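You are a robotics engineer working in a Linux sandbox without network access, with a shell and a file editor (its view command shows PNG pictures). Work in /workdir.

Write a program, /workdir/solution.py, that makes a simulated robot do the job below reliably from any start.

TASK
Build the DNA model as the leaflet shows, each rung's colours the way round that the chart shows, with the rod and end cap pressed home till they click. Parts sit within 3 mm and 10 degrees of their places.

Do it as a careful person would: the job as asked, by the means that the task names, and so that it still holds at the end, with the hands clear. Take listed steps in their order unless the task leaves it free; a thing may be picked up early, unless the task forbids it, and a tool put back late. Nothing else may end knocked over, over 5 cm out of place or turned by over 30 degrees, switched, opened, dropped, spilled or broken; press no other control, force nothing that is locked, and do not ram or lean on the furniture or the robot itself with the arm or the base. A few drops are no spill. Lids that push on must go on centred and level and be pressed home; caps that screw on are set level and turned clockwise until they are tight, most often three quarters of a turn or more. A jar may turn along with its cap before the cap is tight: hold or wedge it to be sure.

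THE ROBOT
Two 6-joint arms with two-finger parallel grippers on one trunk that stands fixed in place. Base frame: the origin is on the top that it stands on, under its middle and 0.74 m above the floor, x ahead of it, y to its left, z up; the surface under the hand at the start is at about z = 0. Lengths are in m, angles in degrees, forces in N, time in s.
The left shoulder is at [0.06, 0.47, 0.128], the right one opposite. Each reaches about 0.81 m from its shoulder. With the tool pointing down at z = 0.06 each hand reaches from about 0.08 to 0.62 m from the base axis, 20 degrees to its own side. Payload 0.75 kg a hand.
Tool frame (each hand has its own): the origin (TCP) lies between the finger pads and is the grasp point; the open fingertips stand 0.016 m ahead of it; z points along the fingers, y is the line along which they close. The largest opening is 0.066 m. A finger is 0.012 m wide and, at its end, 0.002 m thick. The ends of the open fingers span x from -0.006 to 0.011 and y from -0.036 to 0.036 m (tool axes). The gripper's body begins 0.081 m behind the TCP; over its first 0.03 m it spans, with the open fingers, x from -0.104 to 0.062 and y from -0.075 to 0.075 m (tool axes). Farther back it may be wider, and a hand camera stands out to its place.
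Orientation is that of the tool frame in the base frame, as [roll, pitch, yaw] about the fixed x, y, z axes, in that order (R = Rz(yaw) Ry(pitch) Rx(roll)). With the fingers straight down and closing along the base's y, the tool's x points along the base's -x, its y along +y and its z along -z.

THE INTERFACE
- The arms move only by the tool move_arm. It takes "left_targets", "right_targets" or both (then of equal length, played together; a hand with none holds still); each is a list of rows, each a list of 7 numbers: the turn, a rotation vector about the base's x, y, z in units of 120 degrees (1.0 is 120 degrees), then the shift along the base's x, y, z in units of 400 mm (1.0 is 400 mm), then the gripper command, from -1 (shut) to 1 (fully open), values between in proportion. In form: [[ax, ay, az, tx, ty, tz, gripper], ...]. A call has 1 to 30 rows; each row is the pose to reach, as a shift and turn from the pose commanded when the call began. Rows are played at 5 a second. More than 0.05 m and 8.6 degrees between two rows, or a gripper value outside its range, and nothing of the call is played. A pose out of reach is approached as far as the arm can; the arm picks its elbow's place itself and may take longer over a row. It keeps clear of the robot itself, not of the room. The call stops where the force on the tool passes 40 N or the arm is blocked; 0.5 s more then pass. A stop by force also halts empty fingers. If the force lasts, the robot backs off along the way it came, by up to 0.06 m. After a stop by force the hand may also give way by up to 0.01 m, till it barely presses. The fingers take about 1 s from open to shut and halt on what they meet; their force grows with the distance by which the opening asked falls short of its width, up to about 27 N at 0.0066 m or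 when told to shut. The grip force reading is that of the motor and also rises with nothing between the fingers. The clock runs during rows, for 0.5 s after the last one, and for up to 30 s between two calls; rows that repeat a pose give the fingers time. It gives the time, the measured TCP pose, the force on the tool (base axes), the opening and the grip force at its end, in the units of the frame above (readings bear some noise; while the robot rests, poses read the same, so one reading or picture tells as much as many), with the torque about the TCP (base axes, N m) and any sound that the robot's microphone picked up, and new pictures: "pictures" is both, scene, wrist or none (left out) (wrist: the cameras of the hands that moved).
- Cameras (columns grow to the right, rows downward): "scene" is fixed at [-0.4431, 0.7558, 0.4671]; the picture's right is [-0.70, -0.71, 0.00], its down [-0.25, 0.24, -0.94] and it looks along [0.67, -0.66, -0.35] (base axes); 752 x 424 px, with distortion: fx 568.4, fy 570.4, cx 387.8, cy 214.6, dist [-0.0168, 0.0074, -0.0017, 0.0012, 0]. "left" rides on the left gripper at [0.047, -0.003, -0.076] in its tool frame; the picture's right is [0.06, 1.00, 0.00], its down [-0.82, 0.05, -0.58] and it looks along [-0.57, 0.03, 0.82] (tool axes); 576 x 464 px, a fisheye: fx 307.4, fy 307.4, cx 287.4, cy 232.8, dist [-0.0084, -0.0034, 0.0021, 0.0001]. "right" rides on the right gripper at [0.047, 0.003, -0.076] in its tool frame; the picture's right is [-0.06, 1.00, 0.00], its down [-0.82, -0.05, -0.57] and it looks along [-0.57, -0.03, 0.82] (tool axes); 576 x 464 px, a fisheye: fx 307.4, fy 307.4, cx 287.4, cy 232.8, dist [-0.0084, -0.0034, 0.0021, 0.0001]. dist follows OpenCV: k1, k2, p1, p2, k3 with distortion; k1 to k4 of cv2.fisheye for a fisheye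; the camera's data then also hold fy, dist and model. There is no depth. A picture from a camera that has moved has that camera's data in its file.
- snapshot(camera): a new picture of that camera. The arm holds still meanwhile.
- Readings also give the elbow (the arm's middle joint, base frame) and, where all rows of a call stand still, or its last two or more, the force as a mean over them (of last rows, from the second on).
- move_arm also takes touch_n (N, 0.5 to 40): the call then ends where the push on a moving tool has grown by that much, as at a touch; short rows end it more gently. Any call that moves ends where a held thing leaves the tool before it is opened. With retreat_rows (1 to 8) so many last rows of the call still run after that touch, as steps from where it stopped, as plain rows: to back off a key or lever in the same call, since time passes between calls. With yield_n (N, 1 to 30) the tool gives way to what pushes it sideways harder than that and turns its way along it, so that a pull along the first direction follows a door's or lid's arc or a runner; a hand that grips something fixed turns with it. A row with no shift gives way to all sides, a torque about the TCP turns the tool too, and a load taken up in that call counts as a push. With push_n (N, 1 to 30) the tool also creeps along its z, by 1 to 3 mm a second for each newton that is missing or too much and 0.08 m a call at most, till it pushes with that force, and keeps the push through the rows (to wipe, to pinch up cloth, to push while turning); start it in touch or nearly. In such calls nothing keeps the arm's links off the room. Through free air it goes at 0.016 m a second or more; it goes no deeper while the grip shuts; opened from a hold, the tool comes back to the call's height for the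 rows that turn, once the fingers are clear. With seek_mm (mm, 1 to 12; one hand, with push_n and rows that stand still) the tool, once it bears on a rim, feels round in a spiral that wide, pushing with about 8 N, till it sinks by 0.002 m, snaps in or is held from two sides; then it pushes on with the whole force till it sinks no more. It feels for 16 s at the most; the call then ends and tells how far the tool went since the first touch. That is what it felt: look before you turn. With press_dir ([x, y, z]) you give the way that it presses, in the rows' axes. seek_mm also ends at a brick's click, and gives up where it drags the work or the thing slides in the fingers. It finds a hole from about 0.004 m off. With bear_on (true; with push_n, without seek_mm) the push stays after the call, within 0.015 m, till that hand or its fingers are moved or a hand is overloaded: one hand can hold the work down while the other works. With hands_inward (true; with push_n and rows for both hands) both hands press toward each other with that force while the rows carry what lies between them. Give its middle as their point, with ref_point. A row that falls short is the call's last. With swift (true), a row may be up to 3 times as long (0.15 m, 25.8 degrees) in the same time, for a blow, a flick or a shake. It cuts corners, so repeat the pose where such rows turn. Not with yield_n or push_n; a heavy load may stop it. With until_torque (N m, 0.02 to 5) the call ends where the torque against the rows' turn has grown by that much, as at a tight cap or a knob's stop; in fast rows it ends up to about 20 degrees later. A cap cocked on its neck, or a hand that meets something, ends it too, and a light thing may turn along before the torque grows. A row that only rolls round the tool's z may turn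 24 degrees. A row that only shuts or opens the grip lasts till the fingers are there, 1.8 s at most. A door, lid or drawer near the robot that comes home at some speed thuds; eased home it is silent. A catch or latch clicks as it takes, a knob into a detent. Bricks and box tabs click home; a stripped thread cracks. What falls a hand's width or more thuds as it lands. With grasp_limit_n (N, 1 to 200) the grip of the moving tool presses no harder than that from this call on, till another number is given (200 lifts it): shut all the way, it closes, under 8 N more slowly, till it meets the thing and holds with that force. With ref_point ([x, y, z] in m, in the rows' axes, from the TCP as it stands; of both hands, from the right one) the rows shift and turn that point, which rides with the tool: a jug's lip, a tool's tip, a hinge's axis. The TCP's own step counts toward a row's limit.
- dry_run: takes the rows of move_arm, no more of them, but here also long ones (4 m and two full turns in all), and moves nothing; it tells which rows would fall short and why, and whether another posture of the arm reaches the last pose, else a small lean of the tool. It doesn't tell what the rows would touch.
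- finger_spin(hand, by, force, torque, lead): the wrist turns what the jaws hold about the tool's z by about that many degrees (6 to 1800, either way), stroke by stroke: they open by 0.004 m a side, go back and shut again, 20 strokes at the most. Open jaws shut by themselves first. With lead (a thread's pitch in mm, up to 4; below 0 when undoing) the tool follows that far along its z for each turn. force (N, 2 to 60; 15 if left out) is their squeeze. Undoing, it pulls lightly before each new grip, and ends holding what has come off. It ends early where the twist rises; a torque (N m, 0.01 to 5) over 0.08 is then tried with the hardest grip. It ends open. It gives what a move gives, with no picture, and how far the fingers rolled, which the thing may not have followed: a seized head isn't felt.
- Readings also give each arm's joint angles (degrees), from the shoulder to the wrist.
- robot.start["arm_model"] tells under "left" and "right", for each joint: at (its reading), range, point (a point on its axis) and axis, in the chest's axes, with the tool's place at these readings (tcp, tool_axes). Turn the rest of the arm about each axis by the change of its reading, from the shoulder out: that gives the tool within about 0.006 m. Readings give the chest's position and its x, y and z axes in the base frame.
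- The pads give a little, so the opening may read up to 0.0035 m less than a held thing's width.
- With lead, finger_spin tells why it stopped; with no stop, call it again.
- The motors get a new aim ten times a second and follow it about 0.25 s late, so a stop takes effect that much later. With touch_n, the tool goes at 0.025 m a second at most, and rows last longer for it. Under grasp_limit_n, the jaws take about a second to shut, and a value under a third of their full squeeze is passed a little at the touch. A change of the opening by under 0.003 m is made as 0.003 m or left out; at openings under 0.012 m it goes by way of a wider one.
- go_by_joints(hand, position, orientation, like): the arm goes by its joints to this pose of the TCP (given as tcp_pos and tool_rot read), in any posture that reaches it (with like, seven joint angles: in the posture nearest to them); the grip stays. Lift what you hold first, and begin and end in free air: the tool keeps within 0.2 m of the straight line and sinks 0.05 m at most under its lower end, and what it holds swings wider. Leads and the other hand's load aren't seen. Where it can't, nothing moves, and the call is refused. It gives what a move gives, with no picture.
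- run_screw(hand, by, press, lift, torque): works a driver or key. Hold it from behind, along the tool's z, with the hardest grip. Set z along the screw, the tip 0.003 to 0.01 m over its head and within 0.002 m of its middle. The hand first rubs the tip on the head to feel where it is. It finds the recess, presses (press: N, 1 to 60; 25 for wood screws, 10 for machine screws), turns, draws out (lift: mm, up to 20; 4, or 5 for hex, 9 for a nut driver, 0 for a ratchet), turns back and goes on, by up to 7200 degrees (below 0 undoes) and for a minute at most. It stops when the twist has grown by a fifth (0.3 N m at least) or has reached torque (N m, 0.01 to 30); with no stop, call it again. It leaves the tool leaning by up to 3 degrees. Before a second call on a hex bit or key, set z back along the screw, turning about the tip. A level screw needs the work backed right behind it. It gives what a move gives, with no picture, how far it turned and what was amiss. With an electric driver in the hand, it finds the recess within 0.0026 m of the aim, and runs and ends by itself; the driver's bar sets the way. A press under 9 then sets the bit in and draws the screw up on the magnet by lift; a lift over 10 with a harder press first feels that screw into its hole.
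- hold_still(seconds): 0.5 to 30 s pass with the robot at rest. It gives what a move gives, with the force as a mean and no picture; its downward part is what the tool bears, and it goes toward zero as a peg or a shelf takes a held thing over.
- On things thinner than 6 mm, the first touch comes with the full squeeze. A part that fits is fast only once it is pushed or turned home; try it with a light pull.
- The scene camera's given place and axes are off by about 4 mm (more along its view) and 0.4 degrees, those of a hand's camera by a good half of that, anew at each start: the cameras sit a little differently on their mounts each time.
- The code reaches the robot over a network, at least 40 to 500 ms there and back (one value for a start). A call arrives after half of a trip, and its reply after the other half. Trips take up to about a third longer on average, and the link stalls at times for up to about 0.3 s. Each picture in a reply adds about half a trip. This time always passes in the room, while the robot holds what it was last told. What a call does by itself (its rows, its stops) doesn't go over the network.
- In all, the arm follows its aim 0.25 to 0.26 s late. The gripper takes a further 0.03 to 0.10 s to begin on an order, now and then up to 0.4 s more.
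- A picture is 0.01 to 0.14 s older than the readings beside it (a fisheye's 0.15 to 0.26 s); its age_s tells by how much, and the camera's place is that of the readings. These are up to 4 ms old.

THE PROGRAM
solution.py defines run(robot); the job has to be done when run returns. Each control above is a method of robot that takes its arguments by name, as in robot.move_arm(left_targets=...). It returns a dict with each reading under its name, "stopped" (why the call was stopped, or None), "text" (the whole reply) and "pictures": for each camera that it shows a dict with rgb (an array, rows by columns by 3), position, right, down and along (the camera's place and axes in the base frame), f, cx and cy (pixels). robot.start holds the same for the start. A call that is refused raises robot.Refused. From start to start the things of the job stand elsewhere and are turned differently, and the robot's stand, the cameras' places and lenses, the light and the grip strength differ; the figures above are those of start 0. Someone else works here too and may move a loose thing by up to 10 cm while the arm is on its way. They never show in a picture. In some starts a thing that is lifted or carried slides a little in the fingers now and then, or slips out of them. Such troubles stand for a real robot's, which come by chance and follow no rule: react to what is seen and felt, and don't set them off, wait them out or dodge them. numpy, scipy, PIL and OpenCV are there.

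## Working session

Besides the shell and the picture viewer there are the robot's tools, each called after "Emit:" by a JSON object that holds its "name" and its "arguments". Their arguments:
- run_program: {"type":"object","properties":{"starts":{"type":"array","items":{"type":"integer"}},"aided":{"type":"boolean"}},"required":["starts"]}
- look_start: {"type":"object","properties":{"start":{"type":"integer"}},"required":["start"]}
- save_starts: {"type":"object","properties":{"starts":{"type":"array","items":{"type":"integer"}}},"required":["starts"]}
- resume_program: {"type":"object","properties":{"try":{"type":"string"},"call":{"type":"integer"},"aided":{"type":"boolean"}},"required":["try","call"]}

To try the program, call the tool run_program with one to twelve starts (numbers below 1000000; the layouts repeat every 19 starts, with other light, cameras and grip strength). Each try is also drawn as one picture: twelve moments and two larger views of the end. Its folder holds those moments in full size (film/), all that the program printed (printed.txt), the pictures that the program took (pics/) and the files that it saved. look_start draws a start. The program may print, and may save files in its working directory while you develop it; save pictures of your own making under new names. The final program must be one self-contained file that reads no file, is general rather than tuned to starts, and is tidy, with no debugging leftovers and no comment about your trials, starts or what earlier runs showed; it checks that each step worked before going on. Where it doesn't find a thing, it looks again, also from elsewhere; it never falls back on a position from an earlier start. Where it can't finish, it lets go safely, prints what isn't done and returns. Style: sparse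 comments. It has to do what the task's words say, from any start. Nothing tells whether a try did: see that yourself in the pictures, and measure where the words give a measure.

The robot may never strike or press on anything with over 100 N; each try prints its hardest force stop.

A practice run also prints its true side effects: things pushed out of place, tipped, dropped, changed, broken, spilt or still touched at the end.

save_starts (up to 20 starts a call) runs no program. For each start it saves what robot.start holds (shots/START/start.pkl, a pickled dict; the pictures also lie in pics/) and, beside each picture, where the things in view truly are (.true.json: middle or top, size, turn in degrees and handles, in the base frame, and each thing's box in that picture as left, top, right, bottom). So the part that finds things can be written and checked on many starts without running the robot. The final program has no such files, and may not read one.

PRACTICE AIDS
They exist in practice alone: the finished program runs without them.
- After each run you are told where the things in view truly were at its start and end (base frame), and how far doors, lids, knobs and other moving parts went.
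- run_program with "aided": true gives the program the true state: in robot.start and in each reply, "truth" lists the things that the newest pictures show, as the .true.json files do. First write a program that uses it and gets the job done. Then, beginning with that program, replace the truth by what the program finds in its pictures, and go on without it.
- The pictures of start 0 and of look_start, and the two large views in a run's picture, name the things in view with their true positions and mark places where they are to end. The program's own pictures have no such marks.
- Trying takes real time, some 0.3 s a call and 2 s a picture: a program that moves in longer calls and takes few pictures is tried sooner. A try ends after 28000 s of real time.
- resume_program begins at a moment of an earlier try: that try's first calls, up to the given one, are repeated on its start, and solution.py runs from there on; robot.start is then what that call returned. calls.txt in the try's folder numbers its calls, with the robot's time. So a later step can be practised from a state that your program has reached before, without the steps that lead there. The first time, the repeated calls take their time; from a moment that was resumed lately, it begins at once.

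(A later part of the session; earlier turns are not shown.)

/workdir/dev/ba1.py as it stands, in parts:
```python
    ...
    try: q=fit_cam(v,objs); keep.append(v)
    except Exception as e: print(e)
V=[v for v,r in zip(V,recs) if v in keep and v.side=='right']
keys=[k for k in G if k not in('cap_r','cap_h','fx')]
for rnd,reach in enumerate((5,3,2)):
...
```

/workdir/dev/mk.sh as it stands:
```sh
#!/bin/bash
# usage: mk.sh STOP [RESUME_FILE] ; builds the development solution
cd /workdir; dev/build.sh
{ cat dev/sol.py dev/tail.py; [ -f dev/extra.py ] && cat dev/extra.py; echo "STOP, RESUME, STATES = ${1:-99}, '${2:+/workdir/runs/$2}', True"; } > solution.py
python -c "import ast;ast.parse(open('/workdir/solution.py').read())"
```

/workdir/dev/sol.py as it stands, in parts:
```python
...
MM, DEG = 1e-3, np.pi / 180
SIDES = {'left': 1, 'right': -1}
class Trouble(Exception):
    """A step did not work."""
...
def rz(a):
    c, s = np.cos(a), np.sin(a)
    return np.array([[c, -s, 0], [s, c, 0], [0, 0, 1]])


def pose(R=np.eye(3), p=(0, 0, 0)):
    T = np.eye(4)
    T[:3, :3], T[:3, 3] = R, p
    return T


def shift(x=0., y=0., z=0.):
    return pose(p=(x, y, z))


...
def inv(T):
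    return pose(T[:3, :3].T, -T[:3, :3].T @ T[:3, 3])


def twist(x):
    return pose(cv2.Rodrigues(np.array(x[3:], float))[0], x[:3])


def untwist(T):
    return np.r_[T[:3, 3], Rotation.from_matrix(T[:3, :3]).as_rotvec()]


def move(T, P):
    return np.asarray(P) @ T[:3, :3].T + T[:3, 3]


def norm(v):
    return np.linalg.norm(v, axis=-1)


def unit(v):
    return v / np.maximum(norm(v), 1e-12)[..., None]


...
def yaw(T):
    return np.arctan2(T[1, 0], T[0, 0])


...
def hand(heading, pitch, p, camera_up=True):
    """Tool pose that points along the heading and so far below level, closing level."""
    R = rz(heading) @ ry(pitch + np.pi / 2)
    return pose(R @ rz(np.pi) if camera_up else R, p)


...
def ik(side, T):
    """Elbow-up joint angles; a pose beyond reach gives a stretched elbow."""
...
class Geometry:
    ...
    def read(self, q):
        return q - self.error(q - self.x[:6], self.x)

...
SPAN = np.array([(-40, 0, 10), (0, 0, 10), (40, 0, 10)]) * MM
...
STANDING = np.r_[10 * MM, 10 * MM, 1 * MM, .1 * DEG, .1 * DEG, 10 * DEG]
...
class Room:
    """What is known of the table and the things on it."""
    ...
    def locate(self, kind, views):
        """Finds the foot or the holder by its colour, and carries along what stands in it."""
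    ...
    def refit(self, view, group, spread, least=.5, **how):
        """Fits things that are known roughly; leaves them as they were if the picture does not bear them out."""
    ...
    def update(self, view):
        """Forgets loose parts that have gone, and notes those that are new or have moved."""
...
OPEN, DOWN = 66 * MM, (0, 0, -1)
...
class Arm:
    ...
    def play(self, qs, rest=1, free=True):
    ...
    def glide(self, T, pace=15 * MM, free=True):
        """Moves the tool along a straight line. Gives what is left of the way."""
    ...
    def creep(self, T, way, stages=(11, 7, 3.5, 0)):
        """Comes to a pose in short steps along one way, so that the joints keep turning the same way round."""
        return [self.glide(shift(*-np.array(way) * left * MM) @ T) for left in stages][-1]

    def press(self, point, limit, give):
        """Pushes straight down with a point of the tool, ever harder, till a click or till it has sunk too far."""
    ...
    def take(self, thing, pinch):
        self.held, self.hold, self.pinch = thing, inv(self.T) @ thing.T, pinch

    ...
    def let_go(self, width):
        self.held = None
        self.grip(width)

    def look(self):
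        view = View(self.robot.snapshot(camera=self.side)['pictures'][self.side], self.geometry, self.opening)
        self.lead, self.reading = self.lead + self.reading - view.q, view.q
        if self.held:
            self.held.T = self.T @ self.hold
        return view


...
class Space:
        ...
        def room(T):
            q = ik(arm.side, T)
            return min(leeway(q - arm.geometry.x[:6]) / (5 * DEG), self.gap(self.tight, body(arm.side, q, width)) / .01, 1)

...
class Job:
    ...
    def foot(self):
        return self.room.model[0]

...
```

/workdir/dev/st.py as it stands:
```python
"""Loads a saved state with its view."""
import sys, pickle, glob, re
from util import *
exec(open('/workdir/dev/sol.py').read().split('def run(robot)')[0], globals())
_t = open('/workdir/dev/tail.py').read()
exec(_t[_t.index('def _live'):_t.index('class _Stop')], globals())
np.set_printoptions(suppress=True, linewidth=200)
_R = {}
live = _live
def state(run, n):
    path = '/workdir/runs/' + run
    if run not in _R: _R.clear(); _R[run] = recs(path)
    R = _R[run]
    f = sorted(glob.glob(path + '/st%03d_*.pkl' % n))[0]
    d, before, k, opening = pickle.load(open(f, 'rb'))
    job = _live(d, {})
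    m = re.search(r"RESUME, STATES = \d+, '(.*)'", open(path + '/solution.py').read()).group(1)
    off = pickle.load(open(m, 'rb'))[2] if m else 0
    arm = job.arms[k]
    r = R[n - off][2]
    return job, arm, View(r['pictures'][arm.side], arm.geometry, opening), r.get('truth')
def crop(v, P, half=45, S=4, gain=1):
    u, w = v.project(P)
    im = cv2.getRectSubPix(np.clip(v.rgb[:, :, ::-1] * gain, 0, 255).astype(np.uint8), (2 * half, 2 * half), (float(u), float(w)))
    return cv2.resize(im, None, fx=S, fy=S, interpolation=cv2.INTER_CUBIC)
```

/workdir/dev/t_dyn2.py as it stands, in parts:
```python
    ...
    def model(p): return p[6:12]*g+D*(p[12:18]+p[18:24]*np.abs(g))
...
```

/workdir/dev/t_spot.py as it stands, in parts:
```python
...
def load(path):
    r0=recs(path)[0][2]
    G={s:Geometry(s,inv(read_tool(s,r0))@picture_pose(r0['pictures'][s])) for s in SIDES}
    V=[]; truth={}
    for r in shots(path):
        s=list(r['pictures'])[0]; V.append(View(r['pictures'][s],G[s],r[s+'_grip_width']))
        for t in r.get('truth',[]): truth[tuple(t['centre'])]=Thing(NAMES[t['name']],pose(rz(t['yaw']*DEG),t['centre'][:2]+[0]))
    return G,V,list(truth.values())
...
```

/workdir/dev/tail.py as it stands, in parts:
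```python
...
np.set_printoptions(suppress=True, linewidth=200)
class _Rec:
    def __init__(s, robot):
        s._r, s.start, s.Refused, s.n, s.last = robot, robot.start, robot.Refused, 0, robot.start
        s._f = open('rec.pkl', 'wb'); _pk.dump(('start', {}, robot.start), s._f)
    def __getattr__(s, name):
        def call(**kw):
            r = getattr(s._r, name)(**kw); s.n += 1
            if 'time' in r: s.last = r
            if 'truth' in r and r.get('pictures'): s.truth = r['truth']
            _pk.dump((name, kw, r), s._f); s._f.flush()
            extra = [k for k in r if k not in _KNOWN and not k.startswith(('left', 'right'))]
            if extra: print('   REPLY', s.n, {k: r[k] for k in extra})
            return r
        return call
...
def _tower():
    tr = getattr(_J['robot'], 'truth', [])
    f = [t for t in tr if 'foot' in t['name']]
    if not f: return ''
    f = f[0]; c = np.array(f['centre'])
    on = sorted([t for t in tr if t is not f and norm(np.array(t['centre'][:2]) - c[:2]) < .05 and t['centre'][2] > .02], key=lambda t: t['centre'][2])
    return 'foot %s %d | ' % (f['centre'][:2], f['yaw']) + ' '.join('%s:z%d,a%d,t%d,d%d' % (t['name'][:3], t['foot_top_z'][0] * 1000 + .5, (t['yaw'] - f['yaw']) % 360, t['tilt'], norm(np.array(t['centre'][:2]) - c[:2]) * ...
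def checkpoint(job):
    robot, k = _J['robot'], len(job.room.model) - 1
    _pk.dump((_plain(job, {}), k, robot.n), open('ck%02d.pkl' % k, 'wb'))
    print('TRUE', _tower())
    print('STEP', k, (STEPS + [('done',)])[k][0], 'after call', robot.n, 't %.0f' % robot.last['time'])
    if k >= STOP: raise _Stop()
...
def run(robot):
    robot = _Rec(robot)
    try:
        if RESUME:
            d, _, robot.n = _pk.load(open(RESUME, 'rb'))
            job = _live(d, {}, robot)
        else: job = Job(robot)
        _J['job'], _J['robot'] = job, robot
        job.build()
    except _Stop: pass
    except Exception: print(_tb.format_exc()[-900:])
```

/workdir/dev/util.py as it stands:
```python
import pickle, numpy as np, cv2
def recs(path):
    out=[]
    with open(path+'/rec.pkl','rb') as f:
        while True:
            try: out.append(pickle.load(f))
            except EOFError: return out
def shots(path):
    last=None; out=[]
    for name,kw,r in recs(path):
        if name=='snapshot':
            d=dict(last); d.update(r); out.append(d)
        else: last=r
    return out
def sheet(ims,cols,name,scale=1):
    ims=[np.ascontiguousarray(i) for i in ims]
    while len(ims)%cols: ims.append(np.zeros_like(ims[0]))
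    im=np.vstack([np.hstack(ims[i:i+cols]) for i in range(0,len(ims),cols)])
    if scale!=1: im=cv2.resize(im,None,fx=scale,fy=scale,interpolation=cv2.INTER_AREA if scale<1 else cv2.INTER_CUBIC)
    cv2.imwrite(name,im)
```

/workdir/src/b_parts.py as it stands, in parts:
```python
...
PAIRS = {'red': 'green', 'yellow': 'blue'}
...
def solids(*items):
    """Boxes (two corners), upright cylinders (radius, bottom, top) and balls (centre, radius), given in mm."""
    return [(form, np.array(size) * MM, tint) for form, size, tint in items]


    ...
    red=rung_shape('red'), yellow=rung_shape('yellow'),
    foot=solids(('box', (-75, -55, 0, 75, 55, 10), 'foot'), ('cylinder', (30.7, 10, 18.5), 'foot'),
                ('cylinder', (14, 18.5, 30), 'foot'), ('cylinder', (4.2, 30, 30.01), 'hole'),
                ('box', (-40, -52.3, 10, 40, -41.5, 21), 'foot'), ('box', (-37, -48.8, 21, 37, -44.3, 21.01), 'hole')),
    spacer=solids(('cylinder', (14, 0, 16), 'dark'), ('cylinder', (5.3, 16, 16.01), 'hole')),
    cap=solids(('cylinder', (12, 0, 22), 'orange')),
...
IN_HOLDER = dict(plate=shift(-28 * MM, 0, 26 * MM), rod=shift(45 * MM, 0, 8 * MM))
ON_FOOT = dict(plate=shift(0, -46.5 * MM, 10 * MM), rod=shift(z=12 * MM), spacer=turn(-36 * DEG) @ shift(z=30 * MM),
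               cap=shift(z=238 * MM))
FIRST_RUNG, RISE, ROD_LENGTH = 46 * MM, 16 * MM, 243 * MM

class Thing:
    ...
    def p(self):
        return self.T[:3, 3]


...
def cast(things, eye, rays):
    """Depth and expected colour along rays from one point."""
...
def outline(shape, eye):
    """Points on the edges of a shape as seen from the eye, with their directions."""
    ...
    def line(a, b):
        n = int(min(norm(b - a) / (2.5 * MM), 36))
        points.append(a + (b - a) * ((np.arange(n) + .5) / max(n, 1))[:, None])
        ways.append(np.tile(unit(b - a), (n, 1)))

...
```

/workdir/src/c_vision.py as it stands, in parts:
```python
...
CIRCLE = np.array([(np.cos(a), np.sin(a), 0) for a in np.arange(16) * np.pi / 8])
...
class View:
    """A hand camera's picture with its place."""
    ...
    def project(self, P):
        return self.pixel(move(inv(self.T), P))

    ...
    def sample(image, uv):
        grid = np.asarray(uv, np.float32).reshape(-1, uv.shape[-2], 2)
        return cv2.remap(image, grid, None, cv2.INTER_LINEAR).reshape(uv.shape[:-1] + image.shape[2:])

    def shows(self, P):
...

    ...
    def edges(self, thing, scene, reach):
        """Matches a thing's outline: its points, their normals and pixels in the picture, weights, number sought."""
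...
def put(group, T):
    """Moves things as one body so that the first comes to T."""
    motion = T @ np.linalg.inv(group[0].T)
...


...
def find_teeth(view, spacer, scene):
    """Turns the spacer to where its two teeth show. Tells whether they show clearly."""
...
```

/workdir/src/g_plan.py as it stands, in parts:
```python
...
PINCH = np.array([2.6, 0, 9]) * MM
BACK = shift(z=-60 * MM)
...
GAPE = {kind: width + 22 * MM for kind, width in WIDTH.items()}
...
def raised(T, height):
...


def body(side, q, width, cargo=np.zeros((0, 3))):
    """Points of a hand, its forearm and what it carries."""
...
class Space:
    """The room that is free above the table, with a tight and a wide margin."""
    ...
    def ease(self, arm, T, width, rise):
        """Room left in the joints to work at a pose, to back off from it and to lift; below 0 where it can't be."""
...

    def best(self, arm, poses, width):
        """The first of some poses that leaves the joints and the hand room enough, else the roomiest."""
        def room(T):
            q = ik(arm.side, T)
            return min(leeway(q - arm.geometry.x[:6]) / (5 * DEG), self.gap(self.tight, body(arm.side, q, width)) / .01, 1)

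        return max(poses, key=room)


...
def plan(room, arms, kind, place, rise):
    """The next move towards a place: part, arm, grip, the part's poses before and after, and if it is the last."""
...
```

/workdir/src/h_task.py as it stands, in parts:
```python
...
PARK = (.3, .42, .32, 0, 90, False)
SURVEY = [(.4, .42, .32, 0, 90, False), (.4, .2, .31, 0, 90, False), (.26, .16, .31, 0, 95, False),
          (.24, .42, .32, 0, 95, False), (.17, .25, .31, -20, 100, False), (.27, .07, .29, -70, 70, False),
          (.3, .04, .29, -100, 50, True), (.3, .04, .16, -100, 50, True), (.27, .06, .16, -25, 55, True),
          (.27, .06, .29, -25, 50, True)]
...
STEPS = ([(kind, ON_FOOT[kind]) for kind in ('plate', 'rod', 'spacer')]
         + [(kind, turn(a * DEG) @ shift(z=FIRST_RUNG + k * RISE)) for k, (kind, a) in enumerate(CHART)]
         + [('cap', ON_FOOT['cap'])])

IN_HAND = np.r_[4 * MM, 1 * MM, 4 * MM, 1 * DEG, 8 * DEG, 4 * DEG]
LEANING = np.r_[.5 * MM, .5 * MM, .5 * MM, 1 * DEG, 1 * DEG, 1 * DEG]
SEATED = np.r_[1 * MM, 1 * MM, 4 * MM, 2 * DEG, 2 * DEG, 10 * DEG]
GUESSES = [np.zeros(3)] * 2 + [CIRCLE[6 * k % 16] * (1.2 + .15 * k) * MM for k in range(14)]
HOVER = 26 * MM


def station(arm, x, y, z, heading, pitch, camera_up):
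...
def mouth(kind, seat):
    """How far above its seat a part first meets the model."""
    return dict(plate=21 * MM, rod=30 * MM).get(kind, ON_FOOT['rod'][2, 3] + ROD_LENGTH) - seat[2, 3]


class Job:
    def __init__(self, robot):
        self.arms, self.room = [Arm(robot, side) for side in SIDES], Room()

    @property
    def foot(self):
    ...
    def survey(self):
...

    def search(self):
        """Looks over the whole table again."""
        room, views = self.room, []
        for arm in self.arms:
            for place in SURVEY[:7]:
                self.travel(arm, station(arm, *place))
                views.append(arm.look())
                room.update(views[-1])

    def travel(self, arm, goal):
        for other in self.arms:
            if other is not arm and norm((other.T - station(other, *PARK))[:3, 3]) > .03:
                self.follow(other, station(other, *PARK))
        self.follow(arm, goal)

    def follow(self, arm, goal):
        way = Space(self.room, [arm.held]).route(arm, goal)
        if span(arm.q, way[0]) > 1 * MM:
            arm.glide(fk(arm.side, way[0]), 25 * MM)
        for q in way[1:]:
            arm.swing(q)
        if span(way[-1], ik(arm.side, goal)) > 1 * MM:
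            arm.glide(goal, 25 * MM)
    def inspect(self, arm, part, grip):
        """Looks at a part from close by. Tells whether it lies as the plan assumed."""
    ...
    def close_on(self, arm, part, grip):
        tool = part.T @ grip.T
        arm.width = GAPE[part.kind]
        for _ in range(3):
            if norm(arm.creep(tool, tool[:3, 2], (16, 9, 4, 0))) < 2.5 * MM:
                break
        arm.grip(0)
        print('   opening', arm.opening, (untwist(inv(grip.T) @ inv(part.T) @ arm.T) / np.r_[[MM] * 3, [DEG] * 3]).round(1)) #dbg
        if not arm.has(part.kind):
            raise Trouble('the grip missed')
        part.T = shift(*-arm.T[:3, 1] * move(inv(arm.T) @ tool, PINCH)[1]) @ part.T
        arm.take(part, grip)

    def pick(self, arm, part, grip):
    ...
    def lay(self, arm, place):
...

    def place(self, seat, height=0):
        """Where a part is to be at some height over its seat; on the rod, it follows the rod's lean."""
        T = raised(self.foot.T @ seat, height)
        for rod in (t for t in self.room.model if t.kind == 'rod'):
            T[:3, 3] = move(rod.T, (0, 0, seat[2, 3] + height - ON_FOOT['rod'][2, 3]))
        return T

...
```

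View /tmp/b.jpg

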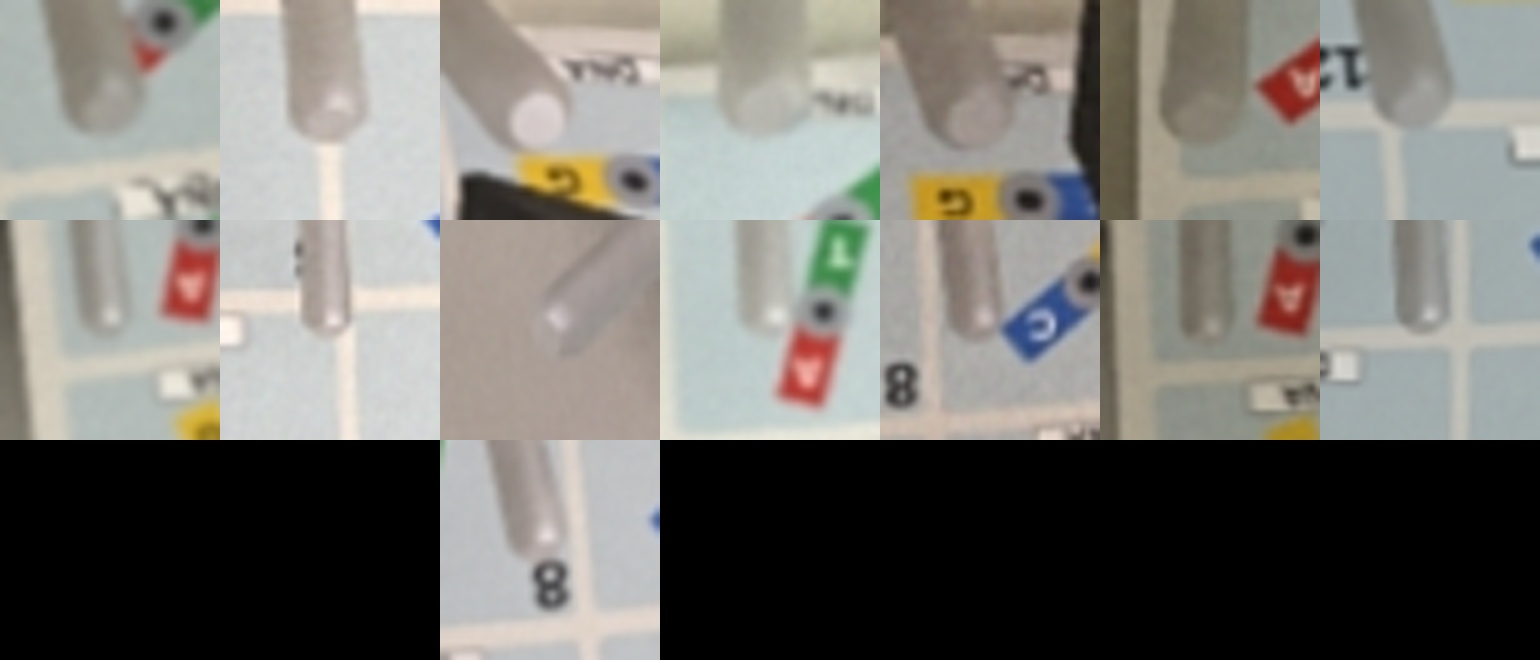

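```bash
cd /workdir/dev; cat > t_top.py <<'E'
from st import *
def find_top(view, top, scene):
    """Finds the rod's upper end near a point by contrast of any kind along its outline."""
    Z, a = np.array([0, 0, 1]), np.arctan2(*(view.eye - top)[1::-1])
    ring = CIRCLE @ rz(a).T
    drop = np.linspace(4, 44, 12)[:, None] * MM * Z
    edge = [rz(a + s * np.arccos(5 * MM / norm((view.eye - top)[:2])))[:, 0] for s in (1, -1)]
    out = np.vstack([ring, ring[4:13], [edge[0]] * 12, [edge[1]] * 12])
    P = top + np.vstack([2.7 * MM * ring, 5 * MM * ring[4:13] - 2.5 * MM * Z] + [5 * MM * e - drop for e in edge])
    along = np.vstack([np.cross(out[:25], Z), [Z] * 24])
    t = unit(view.project(P + 1e-4 * along) - view.project(P))
    n = t[:, ::-1] * (1, -1)
    steps = np.dstack([*np.mgrid[-7:7.1:.25, -7:7.1:.25], np.zeros((57, 57))]).reshape(-1, 1, 3) * MM
    uv = view.project(P + steps)
    seen = view.shows(P) & (cast(scene, view.eye, unit(P - view.eye))[0] > norm(P - view.eye))
    soft = cv2.GaussianBlur(view.rgb, (0, 0), .6)
    across, lengthwise = (norm(view.sample(soft, uv + d) - view.sample(soft, uv - d)) for d in (n, t))
    g = np.maximum(across - lengthwise, 0)
    weight = seen * np.r_[[1] * 16, [1.5] * 9, [.7] * 24]
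    score = (g / (g + .07 * norm(view.table)) @ weight / weight.sum()).reshape(57, 57)
    score = cv2.GaussianBlur(score, (0, 0), 1)
    k = score.argmax()
    other = score.ravel()[norm(steps[:, 0] - steps[k]) > 2 * MM].max()
    return steps[k, 0], score.max(), other, score, P[seen]
if __name__ == '__main__':
  ims=[]
  for a in sys.argv[1:]:
    run,ns=a.split(':')
    for n in map(int,ns.split(',')):
        job,arm,v,tr=state(run,n)
        top=job.foot.p*(1,1,0)+(0,0,.255)
        d,s,o,sc,P=find_top(v,top,[arm.held])
        print(run,n,(d/MM)[:2],round(s,2),round(o,2),len(P))
        S=4; im=crop(v,top,35,S); c=v.project(top)
        im2=im.copy()
        for u in v.project(P+d): cv2.circle(im2,tuple(np.round((u-c+34.5+.5)*S-.5).astype(int).tolist()),1,(255,0,255),-1)
        ims.append(np.vstack([im2,cv2.applyColorMap(cv2.resize(np.uint8(np.clip(sc/sc.max(),0,1)*255),(280,140)),2)]))
  sheet(ims,7,'/tmp/a.jpg')
E
python t_top.py 015_start8:134,142,167,193,201,209,248
```

```text
015_start8 134 [-1.   -0.25] 0.69 0.33 43
015_start8 142 [0.5  0.75] 0.69 0.34 44
015_start8 167 [-0.75 -0.25] 0.7 0.33 33
015_start8 193 [-0.75  0.25] 0.68 0.39 36
015_start8 201 [-0.25  0.25] 0.69 0.4 35
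015_start8 209 [-0.25  0.25] 0.68 0.41 31
015_start8 248 [ 0.5  -0.25] 0.59 0.3 35
```

View /tmp/a.jpg

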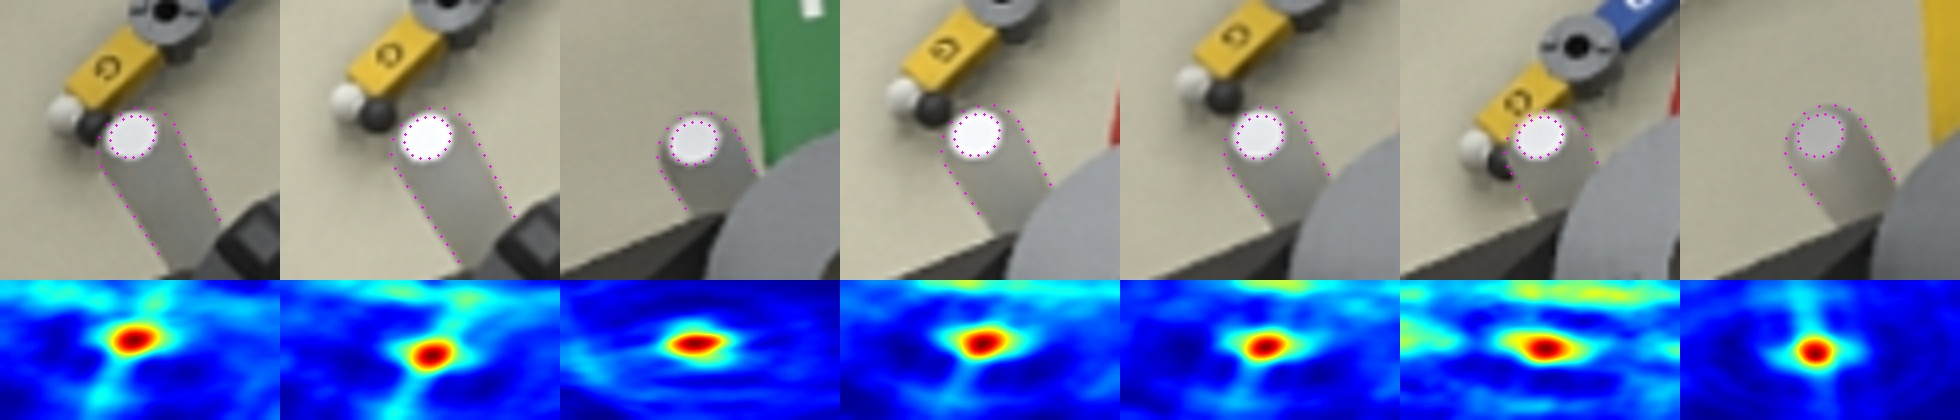

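```bash
cd /workdir/dev; cat > t_shape.py <<'E'
from st import *
import st
from scipy.optimize import least_squares
data=[]
for run,ns in (('015_start8',(64,76,87,103,155,179)),('015_start6',(62,73,84)),('015_start7',(62,)),('013_start13',(61,69)),('013_start1',(62,73))):
    for n in ns:
        job,arm,v,tr=state(run,n); data.append((v,job.foot,job.room.things))
    R=st._R[run]; job=live(pickle.load(open(f'../runs/{run}/ck00.pkl','rb'))[0],{})
    for nm,kw,r in R[:51]:
        if nm=='snapshot':
            a=job.arms[kw['camera']=='right']; v=View(r['pictures'][a.side],a.geometry,OPEN)
            if norm(v.eye-job.foot.p)<.33 and v.shows(move(job.foot.T,SPAN)).all(): 
                f=Thing('foot',job.foot.T); data.append((v,f,[t for t in job.room.things if t.kind!='foot']+[f]))
names='hx hy h r1 z1 r2 z2 rh wx wy0 wy1 wz sx sy0 sy1'.split()
x=np.array([75,55,10,30.7,18.5,14,30,4.2,40,-52.3,-41.5,21,37,-48.8,-44.3])
def shape(x):
    hx,hy,h,r1,z1,r2,z2,rh,wx,wy0,wy1,wz,sx,sy0,sy1=x
    return solids(('box',(-hx,-hy,0,hx,hy,h),'foot'),('cylinder',(r1,h,z1),'foot'),('cylinder',(r2,z1,z2),'foot'),('cylinder',(rh,z2,z2+.01),'hole'),
       ('box',(-wx,wy0,h,wx,wy1,wz),'foot'),('box',(-sx,sy0,wz,sx,sy1,wz+.01),'hole'))
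def warp(P,form,a,b):
    P=P.copy()
    if form=='box':
        P=b[:3]+(P-a[:3])/(a[3:]-a[:3])*(b[3:]-b[:3])
    else:
        P[:,:2]*=b[0]/a[0]; P[:,2]=b[1]+(P[:,2]-a[1])/(a[2]-a[1])*(b[2]-b[1])
    return P
x0=x.copy()
for it,reach in enumerate((4,3,2.5,2)):
    sh=shape(x); links=[]
    for i,(v,f,things) in enumerate(data):
        f.shape=sh
        if it==0: f.T=pose(rz(yaw(f.T)),f.p*(1,1,0))
        for k,s in enumerate(sh):
            t=Thing('foot',f.T); t.shape=[s]
            P,n,found,w,_=v.edges(t,things,reach)
            if len(P): links.append((i,k,P,n,found,w))
    def res(p):
        s2=shape(p[:15]); out=[(p[:15]-x0)/3, p[15:].reshape(-1,4)[:,2]/1.0*2]
        for i,k,P,n,found,w in links:
            v,f,_=data[i]; d=p[15+4*i:19+4*i]
            T=f.T@pose(rz(d[3]*DEG),d[:3]*MM)
            out.append(w*((v.project(move(T,warp(P,sh[k][0],sh[k][1],s2[k][1])))-found)*n).sum(1))
        return np.concatenate(out)
    r=least_squares(res,np.r_[x,np.zeros(4*len(data))],loss='cauchy',f_scale=.5,max_nfev=8)
    x=r.x[:15]; d=r.x[15:].reshape(-1,4)
    for (v,f,_),e in zip(data,d): f.T=f.T@pose(rz(e[3]*DEG),(e[0]*MM,e[1]*MM,0))
    print(dict(zip(names,x.round(1).tolist())),np.median(np.abs(r.fun)).round(2),[sum(len(l[2]) for l in links if l[1]==k) for k in range(6)])
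print(d[:,2].round(1))
E
time python t_shape.py
```

```text
{'hx': 75.2, 'hy': 55.2, 'h': 8.5, 'r1': 29.8, 'z1': 18.4, 'r2': 13.8, 'z2': 28.3, 'rh': 4.5, 'wx': 38.9, 'wy0': -51.6, 'wy1': -41.4, 'wz': 19.5, 'sx': 36.0, 'sy0': -48.7, 'sy1': -44.2} 0.22 [3113, 247, 402, 383, 935, 929]
{'hx': 75.6, 'hy': 55.4, 'h': 7.4, 'r1': 30.0, 'z1': 17.3, 'r2': 13.9, 'z2': 27.4, 'rh': 4.5, 'wx': 38.9, 'wy0': -51.7, 'wy1': -41.6, 'wz': 18.7, 'sx': 36.1, 'sy0': -48.9, 'sy1': -44.3} 0.18 [3121, 292, 363, 387, 842, 844]
{'hx': 75.6, 'hy': 55.5, 'h': 7.3, 'r1': 30.0, 'z1': 17.1, 'r2': 13.9, 'z2': 27.3, 'rh': 4.5, 'wx': 39.0, 'wy0': -51.8, 'wy1': -41.6, 'wz': 18.7, 'sx': 36.1, 'sy0': -48.9, 'sy1': -44.4} 0.18 [3100, 262, 367, 383, 795, 806]
{'hx': 75.5, 'hy': 55.4, 'h': 7.6, 'r1': 30.0, 'z1': 17.2, 'r2': 13.9, 'z2': 27.5, 'rh': 4.5, 'wx': 38.8, 'wy0': -51.8, 'wy1': -41.6, 'wz': 18.9, 'sx': 36.0, 'sy0': -48.9, 'sy1': -44.3} 0.19 [3069, 252, 369, 380, 804, 803]
[-0.3 -0.3 -0.4 -0.4  0.7  0.5 -0.6  0.1 -0.3  0.1  0.3  0.5 -0.2 -0.1 -0.4  0.6  0.   0.1 -0.6  1.5  0.9  0.1  0.2 -0.2 -0.7 -0.1  0.   0.3]
real	0m27.464s
user	0m31.258s
sys	0m0.451s
```

```bash
cd /workdir; python - <<'E'
def sub(f, a, b, n=1):
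    s = open('src/' + f).read(); assert a in s, (f, a); open('src/' + f, 'w').write(s.replace(a, b, n))
s = open('src/b_parts.py').read()
i, j = s.index("    foot=solids("), s.index("    spacer=solids(")
s = s[:i] + """    foot=solids(('box', (-75.3, -55.3, 0, 75.3, 55.3, 8), 'foot'), ('cylinder', (30, 8, 17.6), 'foot'),
                ('cylinder', (14, 17.6, 28), 'foot'), ('cylinder', (4.5, 28, 28.01), 'hole'),
                ('box', (-39, -51.7, 8, 39, -41.5, 19.3), 'foot'), ('box', (-36, -48.8, 19.3, 36, -44.3, 19.31), 'hole')),
""" + s[j:]
s = s.replace("plate=shift(0, -46.5 * MM, 10 * MM)", "plate=shift(0, -46.5 * MM, 11 * MM)")
s = s.replace("FIRST_RUNG, RISE, ROD_LENGTH = 46 * MM, 16 * MM, 243 * MM", "FIRST_RUNG, RISE, ROD_TOP = 46 * MM, 16 * MM, 255 * MM")
s = s.replace("n = int(min(norm(b - a) / (2.5 * MM), 36))\n        points.append(a + (b - a) * ((np.arange(n) + .5) / max(n, 1))[:, None])",
 "length = norm(b - a) / MM\n        n = int(np.clip(length / 2.5, 3, 36)) if length > 1 else 0\n        points.append(a + (b - a) * ((np.arange(n) + 1) / (n + 1))[:, None])")
open('src/b_parts.py', 'w').write(s)

open('src/c_vision.py', 'a').write('''

def find_top(view, top, scene):
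    """How far the rod's upper end is from a point, by contrast of any kind along its outline; None if unseen."""
    Z, a = np.array([0, 0, 1]), np.arctan2(*(view.eye - top)[1::-1])
    ring, drop = CIRCLE @ rz(a).T, np.linspace(4, 44, 12)[:, None] * MM * Z
    flanks = [rz(a + s * np.arccos(5 * MM / norm((view.eye - top)[:2])))[:, 0] * 5 * MM - drop for s in (1, -1)]
    P = top + np.vstack([2.95 * MM * ring, 5 * MM * ring[4:13] - 2.2 * MM * Z, *flanks])
    ways = np.vstack([np.cross(ring, Z), np.cross(ring[4:13], Z), [Z] * 24])
    weight = view.shows(P) * (cast(scene, view.eye, unit(P - view.eye))[0] > norm(P - view.eye))
    weight = weight * np.repeat((1, 1.5, .7), (16, 9, 24))
    t = unit(view.project(P + 1e-4 * ways) - view.project(P))
    offsets = np.mgrid[-7:7.1:.25, -7:7.1:.25, :1].reshape(3, -1).T * MM
    uv, soft = view.project(P + offsets[:, None]), cv2.GaussianBlur(view.rgb, (0, 0), .6)
    across, along = (norm(view.sample(soft, uv + d) - view.sample(soft, uv - d)) for d in (t[:, ::-1] * (1, -1), t))
    edge = np.maximum(across - along, 0)
    score = edge / (edge + .07 * norm(view.table)) @ weight / max(weight.sum(), 25)
    score = cv2.GaussianBlur(score.reshape(57, 57), (0, 0), 1).ravel()
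    best = offsets[score.argmax()]
    rival = score[norm(offsets - best) > 2 * MM].max()
    print('   top', (best / MM)[:2], round(score.max(), 2), round(rival, 2), (weight > 0).sum()) #dbg
    return best if score.max() > max(.25, 1.25 * rival) else None
''')

s = open('src/h_task.py').read()
s = s.replace("ON_FOOT['rod'][2, 3] + ROD_LENGTH", "ROD_TOP")
i, j = s.index("IN_HAND = "), s.index("GUESSES = ")
s = s[:i] + """IN_HAND = np.r_[4 * MM, 1 * MM, 4 * MM, 1 * DEG, 8 * DEG, 4 * DEG]
FLAT_IN_HAND = np.r_[2 * MM, .2 * MM, 2 * MM, .2 * DEG, 4 * DEG, .2 * DEG]
ON_ROD = np.r_[1 * MM, 1 * MM, 4 * MM, 2 * DEG, 2 * DEG, 10 * DEG]
IN_SLOT = np.r_[2 * MM, 1 * MM, 4 * MM, 4 * DEG, 6 * DEG, 1 * DEG]
""" + s[j:]
s = s.replace("HOVER = 26 * MM\n", "HOVER = 26 * MM\nFINGERTIP = np.array([-2.7, 0, 16]) * MM\n")
s = s.replace("for side in SIDES], Room()\n", "for side in SIDES], Room()\n        self.lean = np.zeros(3)\n")
i, j = s.index("    def search("), s.index("    def travel(")
s = s[:i] + '''    def search(self):
        """Looks over the table again with the empty hands."""
        room, views = self.room, []
        for arm in (arm for arm in self.arms if not arm.held):
            arm.width = OPEN
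            for place in SURVEY[:7]:
                self.travel(arm, station(arm, *place))
                views.append(arm.look())
        room.locate('foot', views)
        if len(room.stored) > 1:
            room.locate('holder', views)
        for view in views:
            room.update(view)

    def park(self, arm):
        place = station(arm, *PARK)
        if arm.held:
            place = pose(rz(-np.arctan2(*arm.T[1::-1, 0])) @ arm.T[:3, :3], place[:3, 3] + (.06, 0, 0))
        if norm((arm.T - place)[:3, 3]) > .03:
            self.follow(arm, place)

''' + s[j:]
s = s.replace("""            if other is not arm and norm((other.T - station(other, *PARK))[:3, 3]) > .03:
                self.follow(other, station(other, *PARK))
""", """            if other is not arm:
                self.park(other)
""")
s = s.replace("""        part.T = shift(*-arm.T[:3, 1] * move(inv(arm.T) @ tool, PINCH)[1]) @ part.T
""", """        x, _, z, _, pivot, _ = untwist(inv(arm.T) @ tool)
        part.T = arm.T @ twist((x, 0, z, 0, pivot, 0)) @ inv(grip.T)
""")
i = s.index("    def place(")
s = s[:i] + '''    def tool_at(self, arm, seat, height):
        """The tool's pose with its part at some height over the seat, following the rod's lean."""
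        return shift(*self.lean * (seat[2, 3] + height) / ROD_TOP) @ raised(self.foot.T @ seat, height) @ inv(arm.hold)

    def see_model(self, view):
        put(self.room.model, pose(rz(yaw(self.foot.T)), self.foot.p * (1, 1, 0)))
        return self.room.refit(view, self.room.model, STANDING)

    def take_aim(self, arm, over):
        """Looks from behind and beside a pose over the model, and finds the foot or the rod's top. Gives the view."""
        room, back, aside = self.room, -unit(over[:3, 0] * (1, 1, 0)), over[:3, 1]
        if aside @ (self.foot.p - over[:3, 3]) < -.02:
            aside = -aside
        poses = [shift(*b * back + a * aside) @ over for b in (.04, .018) for a in (.028, -.028)]
        for T in Space(room, [arm.held]).ranked(arm, poses)[:2]:
            self.travel(arm, T)
            view = arm.look()
            lean = find_top(view, self.foot.p + (0, 0, ROD_TOP), [arm.held] if arm.held else []) if len(room.model) > 2 else None
            self.lean = np.zeros(3) if lean is None else lean
            if lean is not None or self.see_model(view):
                return view
        raise Trouble('the model is not where it was')

    def see_hold(self, arm, view):
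        part = arm.held
        frame = pose(part.T[:3, :3] @ rz(np.arctan2(*arm.pinch.T[1::-1, 1]) - np.pi / 2), move(arm.T, PINCH))
        spread = FLAT_IN_HAND if part.kind == 'plate' else IN_HAND
        if not self.room.refit(view, [part], spread, reaches=(12, 8, 5, 3, 2), frame=frame) and part.kind != 'plate':
            raise Trouble('it has slipped in the fingers')
        arm.take(part, arm.pinch)

    @staticmethod
    def sink(arm, target, slack):
        """Lowers a part to a pose; the plate, which catches at its ends, is stirred. Tells whether it got there."""
        arm.glide(target, 2.5 * MM, free=False)
        for radius in (1.5, 2.5, 3.5) if arm.held.kind == 'plate' else ():
            if (arm.T - target)[2, 3] > slack:
                print('   stir', radius, ((arm.T - target)[:3, 3] / MM).round(1)) #dbg
                arm.play([ik(arm.side, shift(*p) @ target) for p in CIRCLE * radius * MM], free=False)
        print('   SINK', arm.held.kind, ((arm.T - target)[:3, 3] / MM).round(1)) #dbg
        return (arm.T - target)[2, 3] < slack

    def enter(self, arm, seat):
        """Sets a part on its opening, and lifts it off again to try anew, till it sinks in."""
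        top = mouth(arm.held.kind, seat)
        depth = (6 if arm.held.kind == 'plate' else 9) * MM
        for guess in GUESSES:
            self.see_hold(arm, self.take_aim(arm, self.tool_at(arm, seat, top + HOVER)))
            rim = shift(*guess) @ self.tool_at(arm, seat, top)
            arm.creep(rim, DOWN, (HOVER / MM - 3, 12, 7, 3.5))
            if self.sink(arm, raised(rim, -depth), depth / 2):
                return
            arm.glide(raised(arm.T, HOVER + 5 * MM), 8 * MM)
        raise Trouble('it does not go in')

    def lower(self, arm, seat):
        height = (arm.held.T - self.foot.T @ seat)[2, 3]
        for left in np.linspace(height, 8 * MM, int(height / .07) + 2)[1:] if height > 14 * MM else ():
            arm.glide(self.tool_at(arm, seat, left), 6 * MM)
        self.sink(arm, self.tool_at(arm, seat, -2 * MM), 4 * MM)

    def sits(self, arm, part, seat):
        """Finds a part that has been let go on the model, and tells whether it is in its seat."""
        room, view, left = self.room, arm.look(), part.T
        if not self.see_model(view):
            raise Trouble('the model is not where it was')
        due = self.foot.T @ seat
        for a in (0, 12, -12, 24, -24, 36, -36) if part.kind in PAIRS else (0,):
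            part.T = pose(rz(yaw(left) + a * DEG), due[:3, 3])
            if room.refit(view, [part], IN_SLOT if part.kind == 'plate' else ON_ROD, .6 if part.kind in PAIRS else .3):
                break
        else:
            raise Trouble('it is not on the model')
        if part.kind == 'spacer':
            find_teeth(view, part, room.things)
        off = untwist(inv(due) @ part.T)
        print('   CHECK', part.kind, (off / np.r_[[MM] * 3, [DEG] * 3]).round(1), arm.clicked) #dbg
        return part.kind in ('rod', 'cap') or abs(off[2]) < 2.4 * MM and np.abs(off[4:]).max() < 8 * DEG

    def push_home(self, part):
        """Presses on a part's top with the shut fingers till it clicks."""
        space, top = Space(self.room), move(part.T, (0, 0, part.shape[-1][1][2]))
        ways = [(arm, hand(heading * DEG, pitch * DEG, top) @ shift(*-FINGERTIP))
                for arm in self.arms for heading in range(0, 360, 15) for pitch in (85, 70, 55)]
        arm, T = max(ways, key=lambda way: space.ease(way[0], raised(way[1], 5 * MM), 0, HOVER) - way[1][2, 2] * 5 * DEG)
        arm.width, arm.clicked = 0, False
        for _ in range(3):
            if part.kind == 'rod':
                self.take_aim(arm, raised(T, HOVER))
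            else:
                self.travel(arm, raised(T, HOVER))
            arm.creep(shift(*self.lean) @ T, DOWN, (HOVER / MM - 3, 13, 8, 4, 1))
            arm.press(FINGERTIP, 33, 9 * MM)
            arm.glide(raised(arm.T, HOVER + 5 * MM), 8 * MM)
            if arm.clicked:
                return
        raise Trouble(f'the {part.kind} does not click')

    def insert(self, arm, seat):
        part, grip = arm.held, arm.pinch
        arm.clicked = False
        self.enter(arm, seat)
        for _ in range(4):
            self.lower(arm, seat)
            if part.kind in ('rod', 'cap') and not arm.clicked:
                arm.press(PINCH, 24, 3 * MM)
            arm.let_go(GAPE[part.kind])
            arm.glide(arm.T @ BACK)
            if self.sits(arm, part, seat):
                break
            self.close_on(arm, part, grip)
            if part.kind != 'plate':
                arm.glide(raised(arm.T, 3 * MM))
                arm.glide(self.tool_at(arm, seat, 7 * MM))
        else:
            raise Trouble('it does not seat')
        part.T = self.foot.T @ seat
        self.room.model.append(part)
        if part.kind in ('rod', 'cap') and not arm.clicked:
            self.push_home(part)

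    def advance(self, kind, seat):
        """Makes the next move towards a step."""
        part, arm, grip, part.T, place, last = plan(self.room, self.arms, kind, self.foot.T @ seat, mouth(kind, seat) + HOVER)
        print('  move', kind, arm.side, grip.name, part.p.round(3), place[:3, 3].round(3), last) #dbg
        if self.inspect(arm, part, grip):
            self.pick(arm, part, grip)
            if last:
                self.insert(arm, pose(rz(yaw(inv(self.foot.T) @ place)), seat[:3, 3]))
            else:
                self.lay(arm, place)

    def build(self):
        if not self.room.model: #dbg
            self.survey()
        for kind, seat in STEPS[len(self.room.model) - 1:]:
            checkpoint(self) #dbg
            count = len(self.room.model)
            for _ in range(12):
                self.advance(kind, seat)
                if len(self.room.model) > count:
                    break
            else:
                raise Trouble('too many attempts')
        for arm in self.arms:
            self.park(arm)
        checkpoint(self) #dbg


def run(robot):
    Job(robot).build()
'''
open('src/h_task.py', 'w').write(s)
sub('g_plan.py', '''    def best(self, arm, poses, width):
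        """The first of some poses that leaves the joints and the hand room enough, else the roomiest."""
''', '''    def ranked(self, arm, poses):
        """Poses in their order, but those last that leave the joints or the hand little room."""
''')
sub('g_plan.py', "body(arm.side, q, width)) / .01, 1)\n\n        return max(poses, key=room)", "body(arm.side, q, arm.opening)) / .01, 1)\n\n        return sorted(poses, key=lambda T: -room(T))")
s=open('dev/tail.py').read()
s=s.replace("class _Rec:", """import builtins as _b
_LOG = []
def print(*a):
    if not _LOG: _LOG.append(open('log.txt', 'w'))
    _b.print(*a, file=_LOG[0], flush=True)
class _Rec:""")
s=s.replace("    except Exception: print(_tb.format_exc()[-900:])", """    except Exception as e:
        print(_tb.format_exc()); _b.print('FAILED', repr(e), [f.name for f in _tb.extract_tb(e.__traceback__)][1:])
    _b.print(len(job.room.model) - 1, 'steps;', _tower())""")
open('dev/tail.py','w').write(s)
E
dev/mk.sh 99
```

```text
(no output)
```

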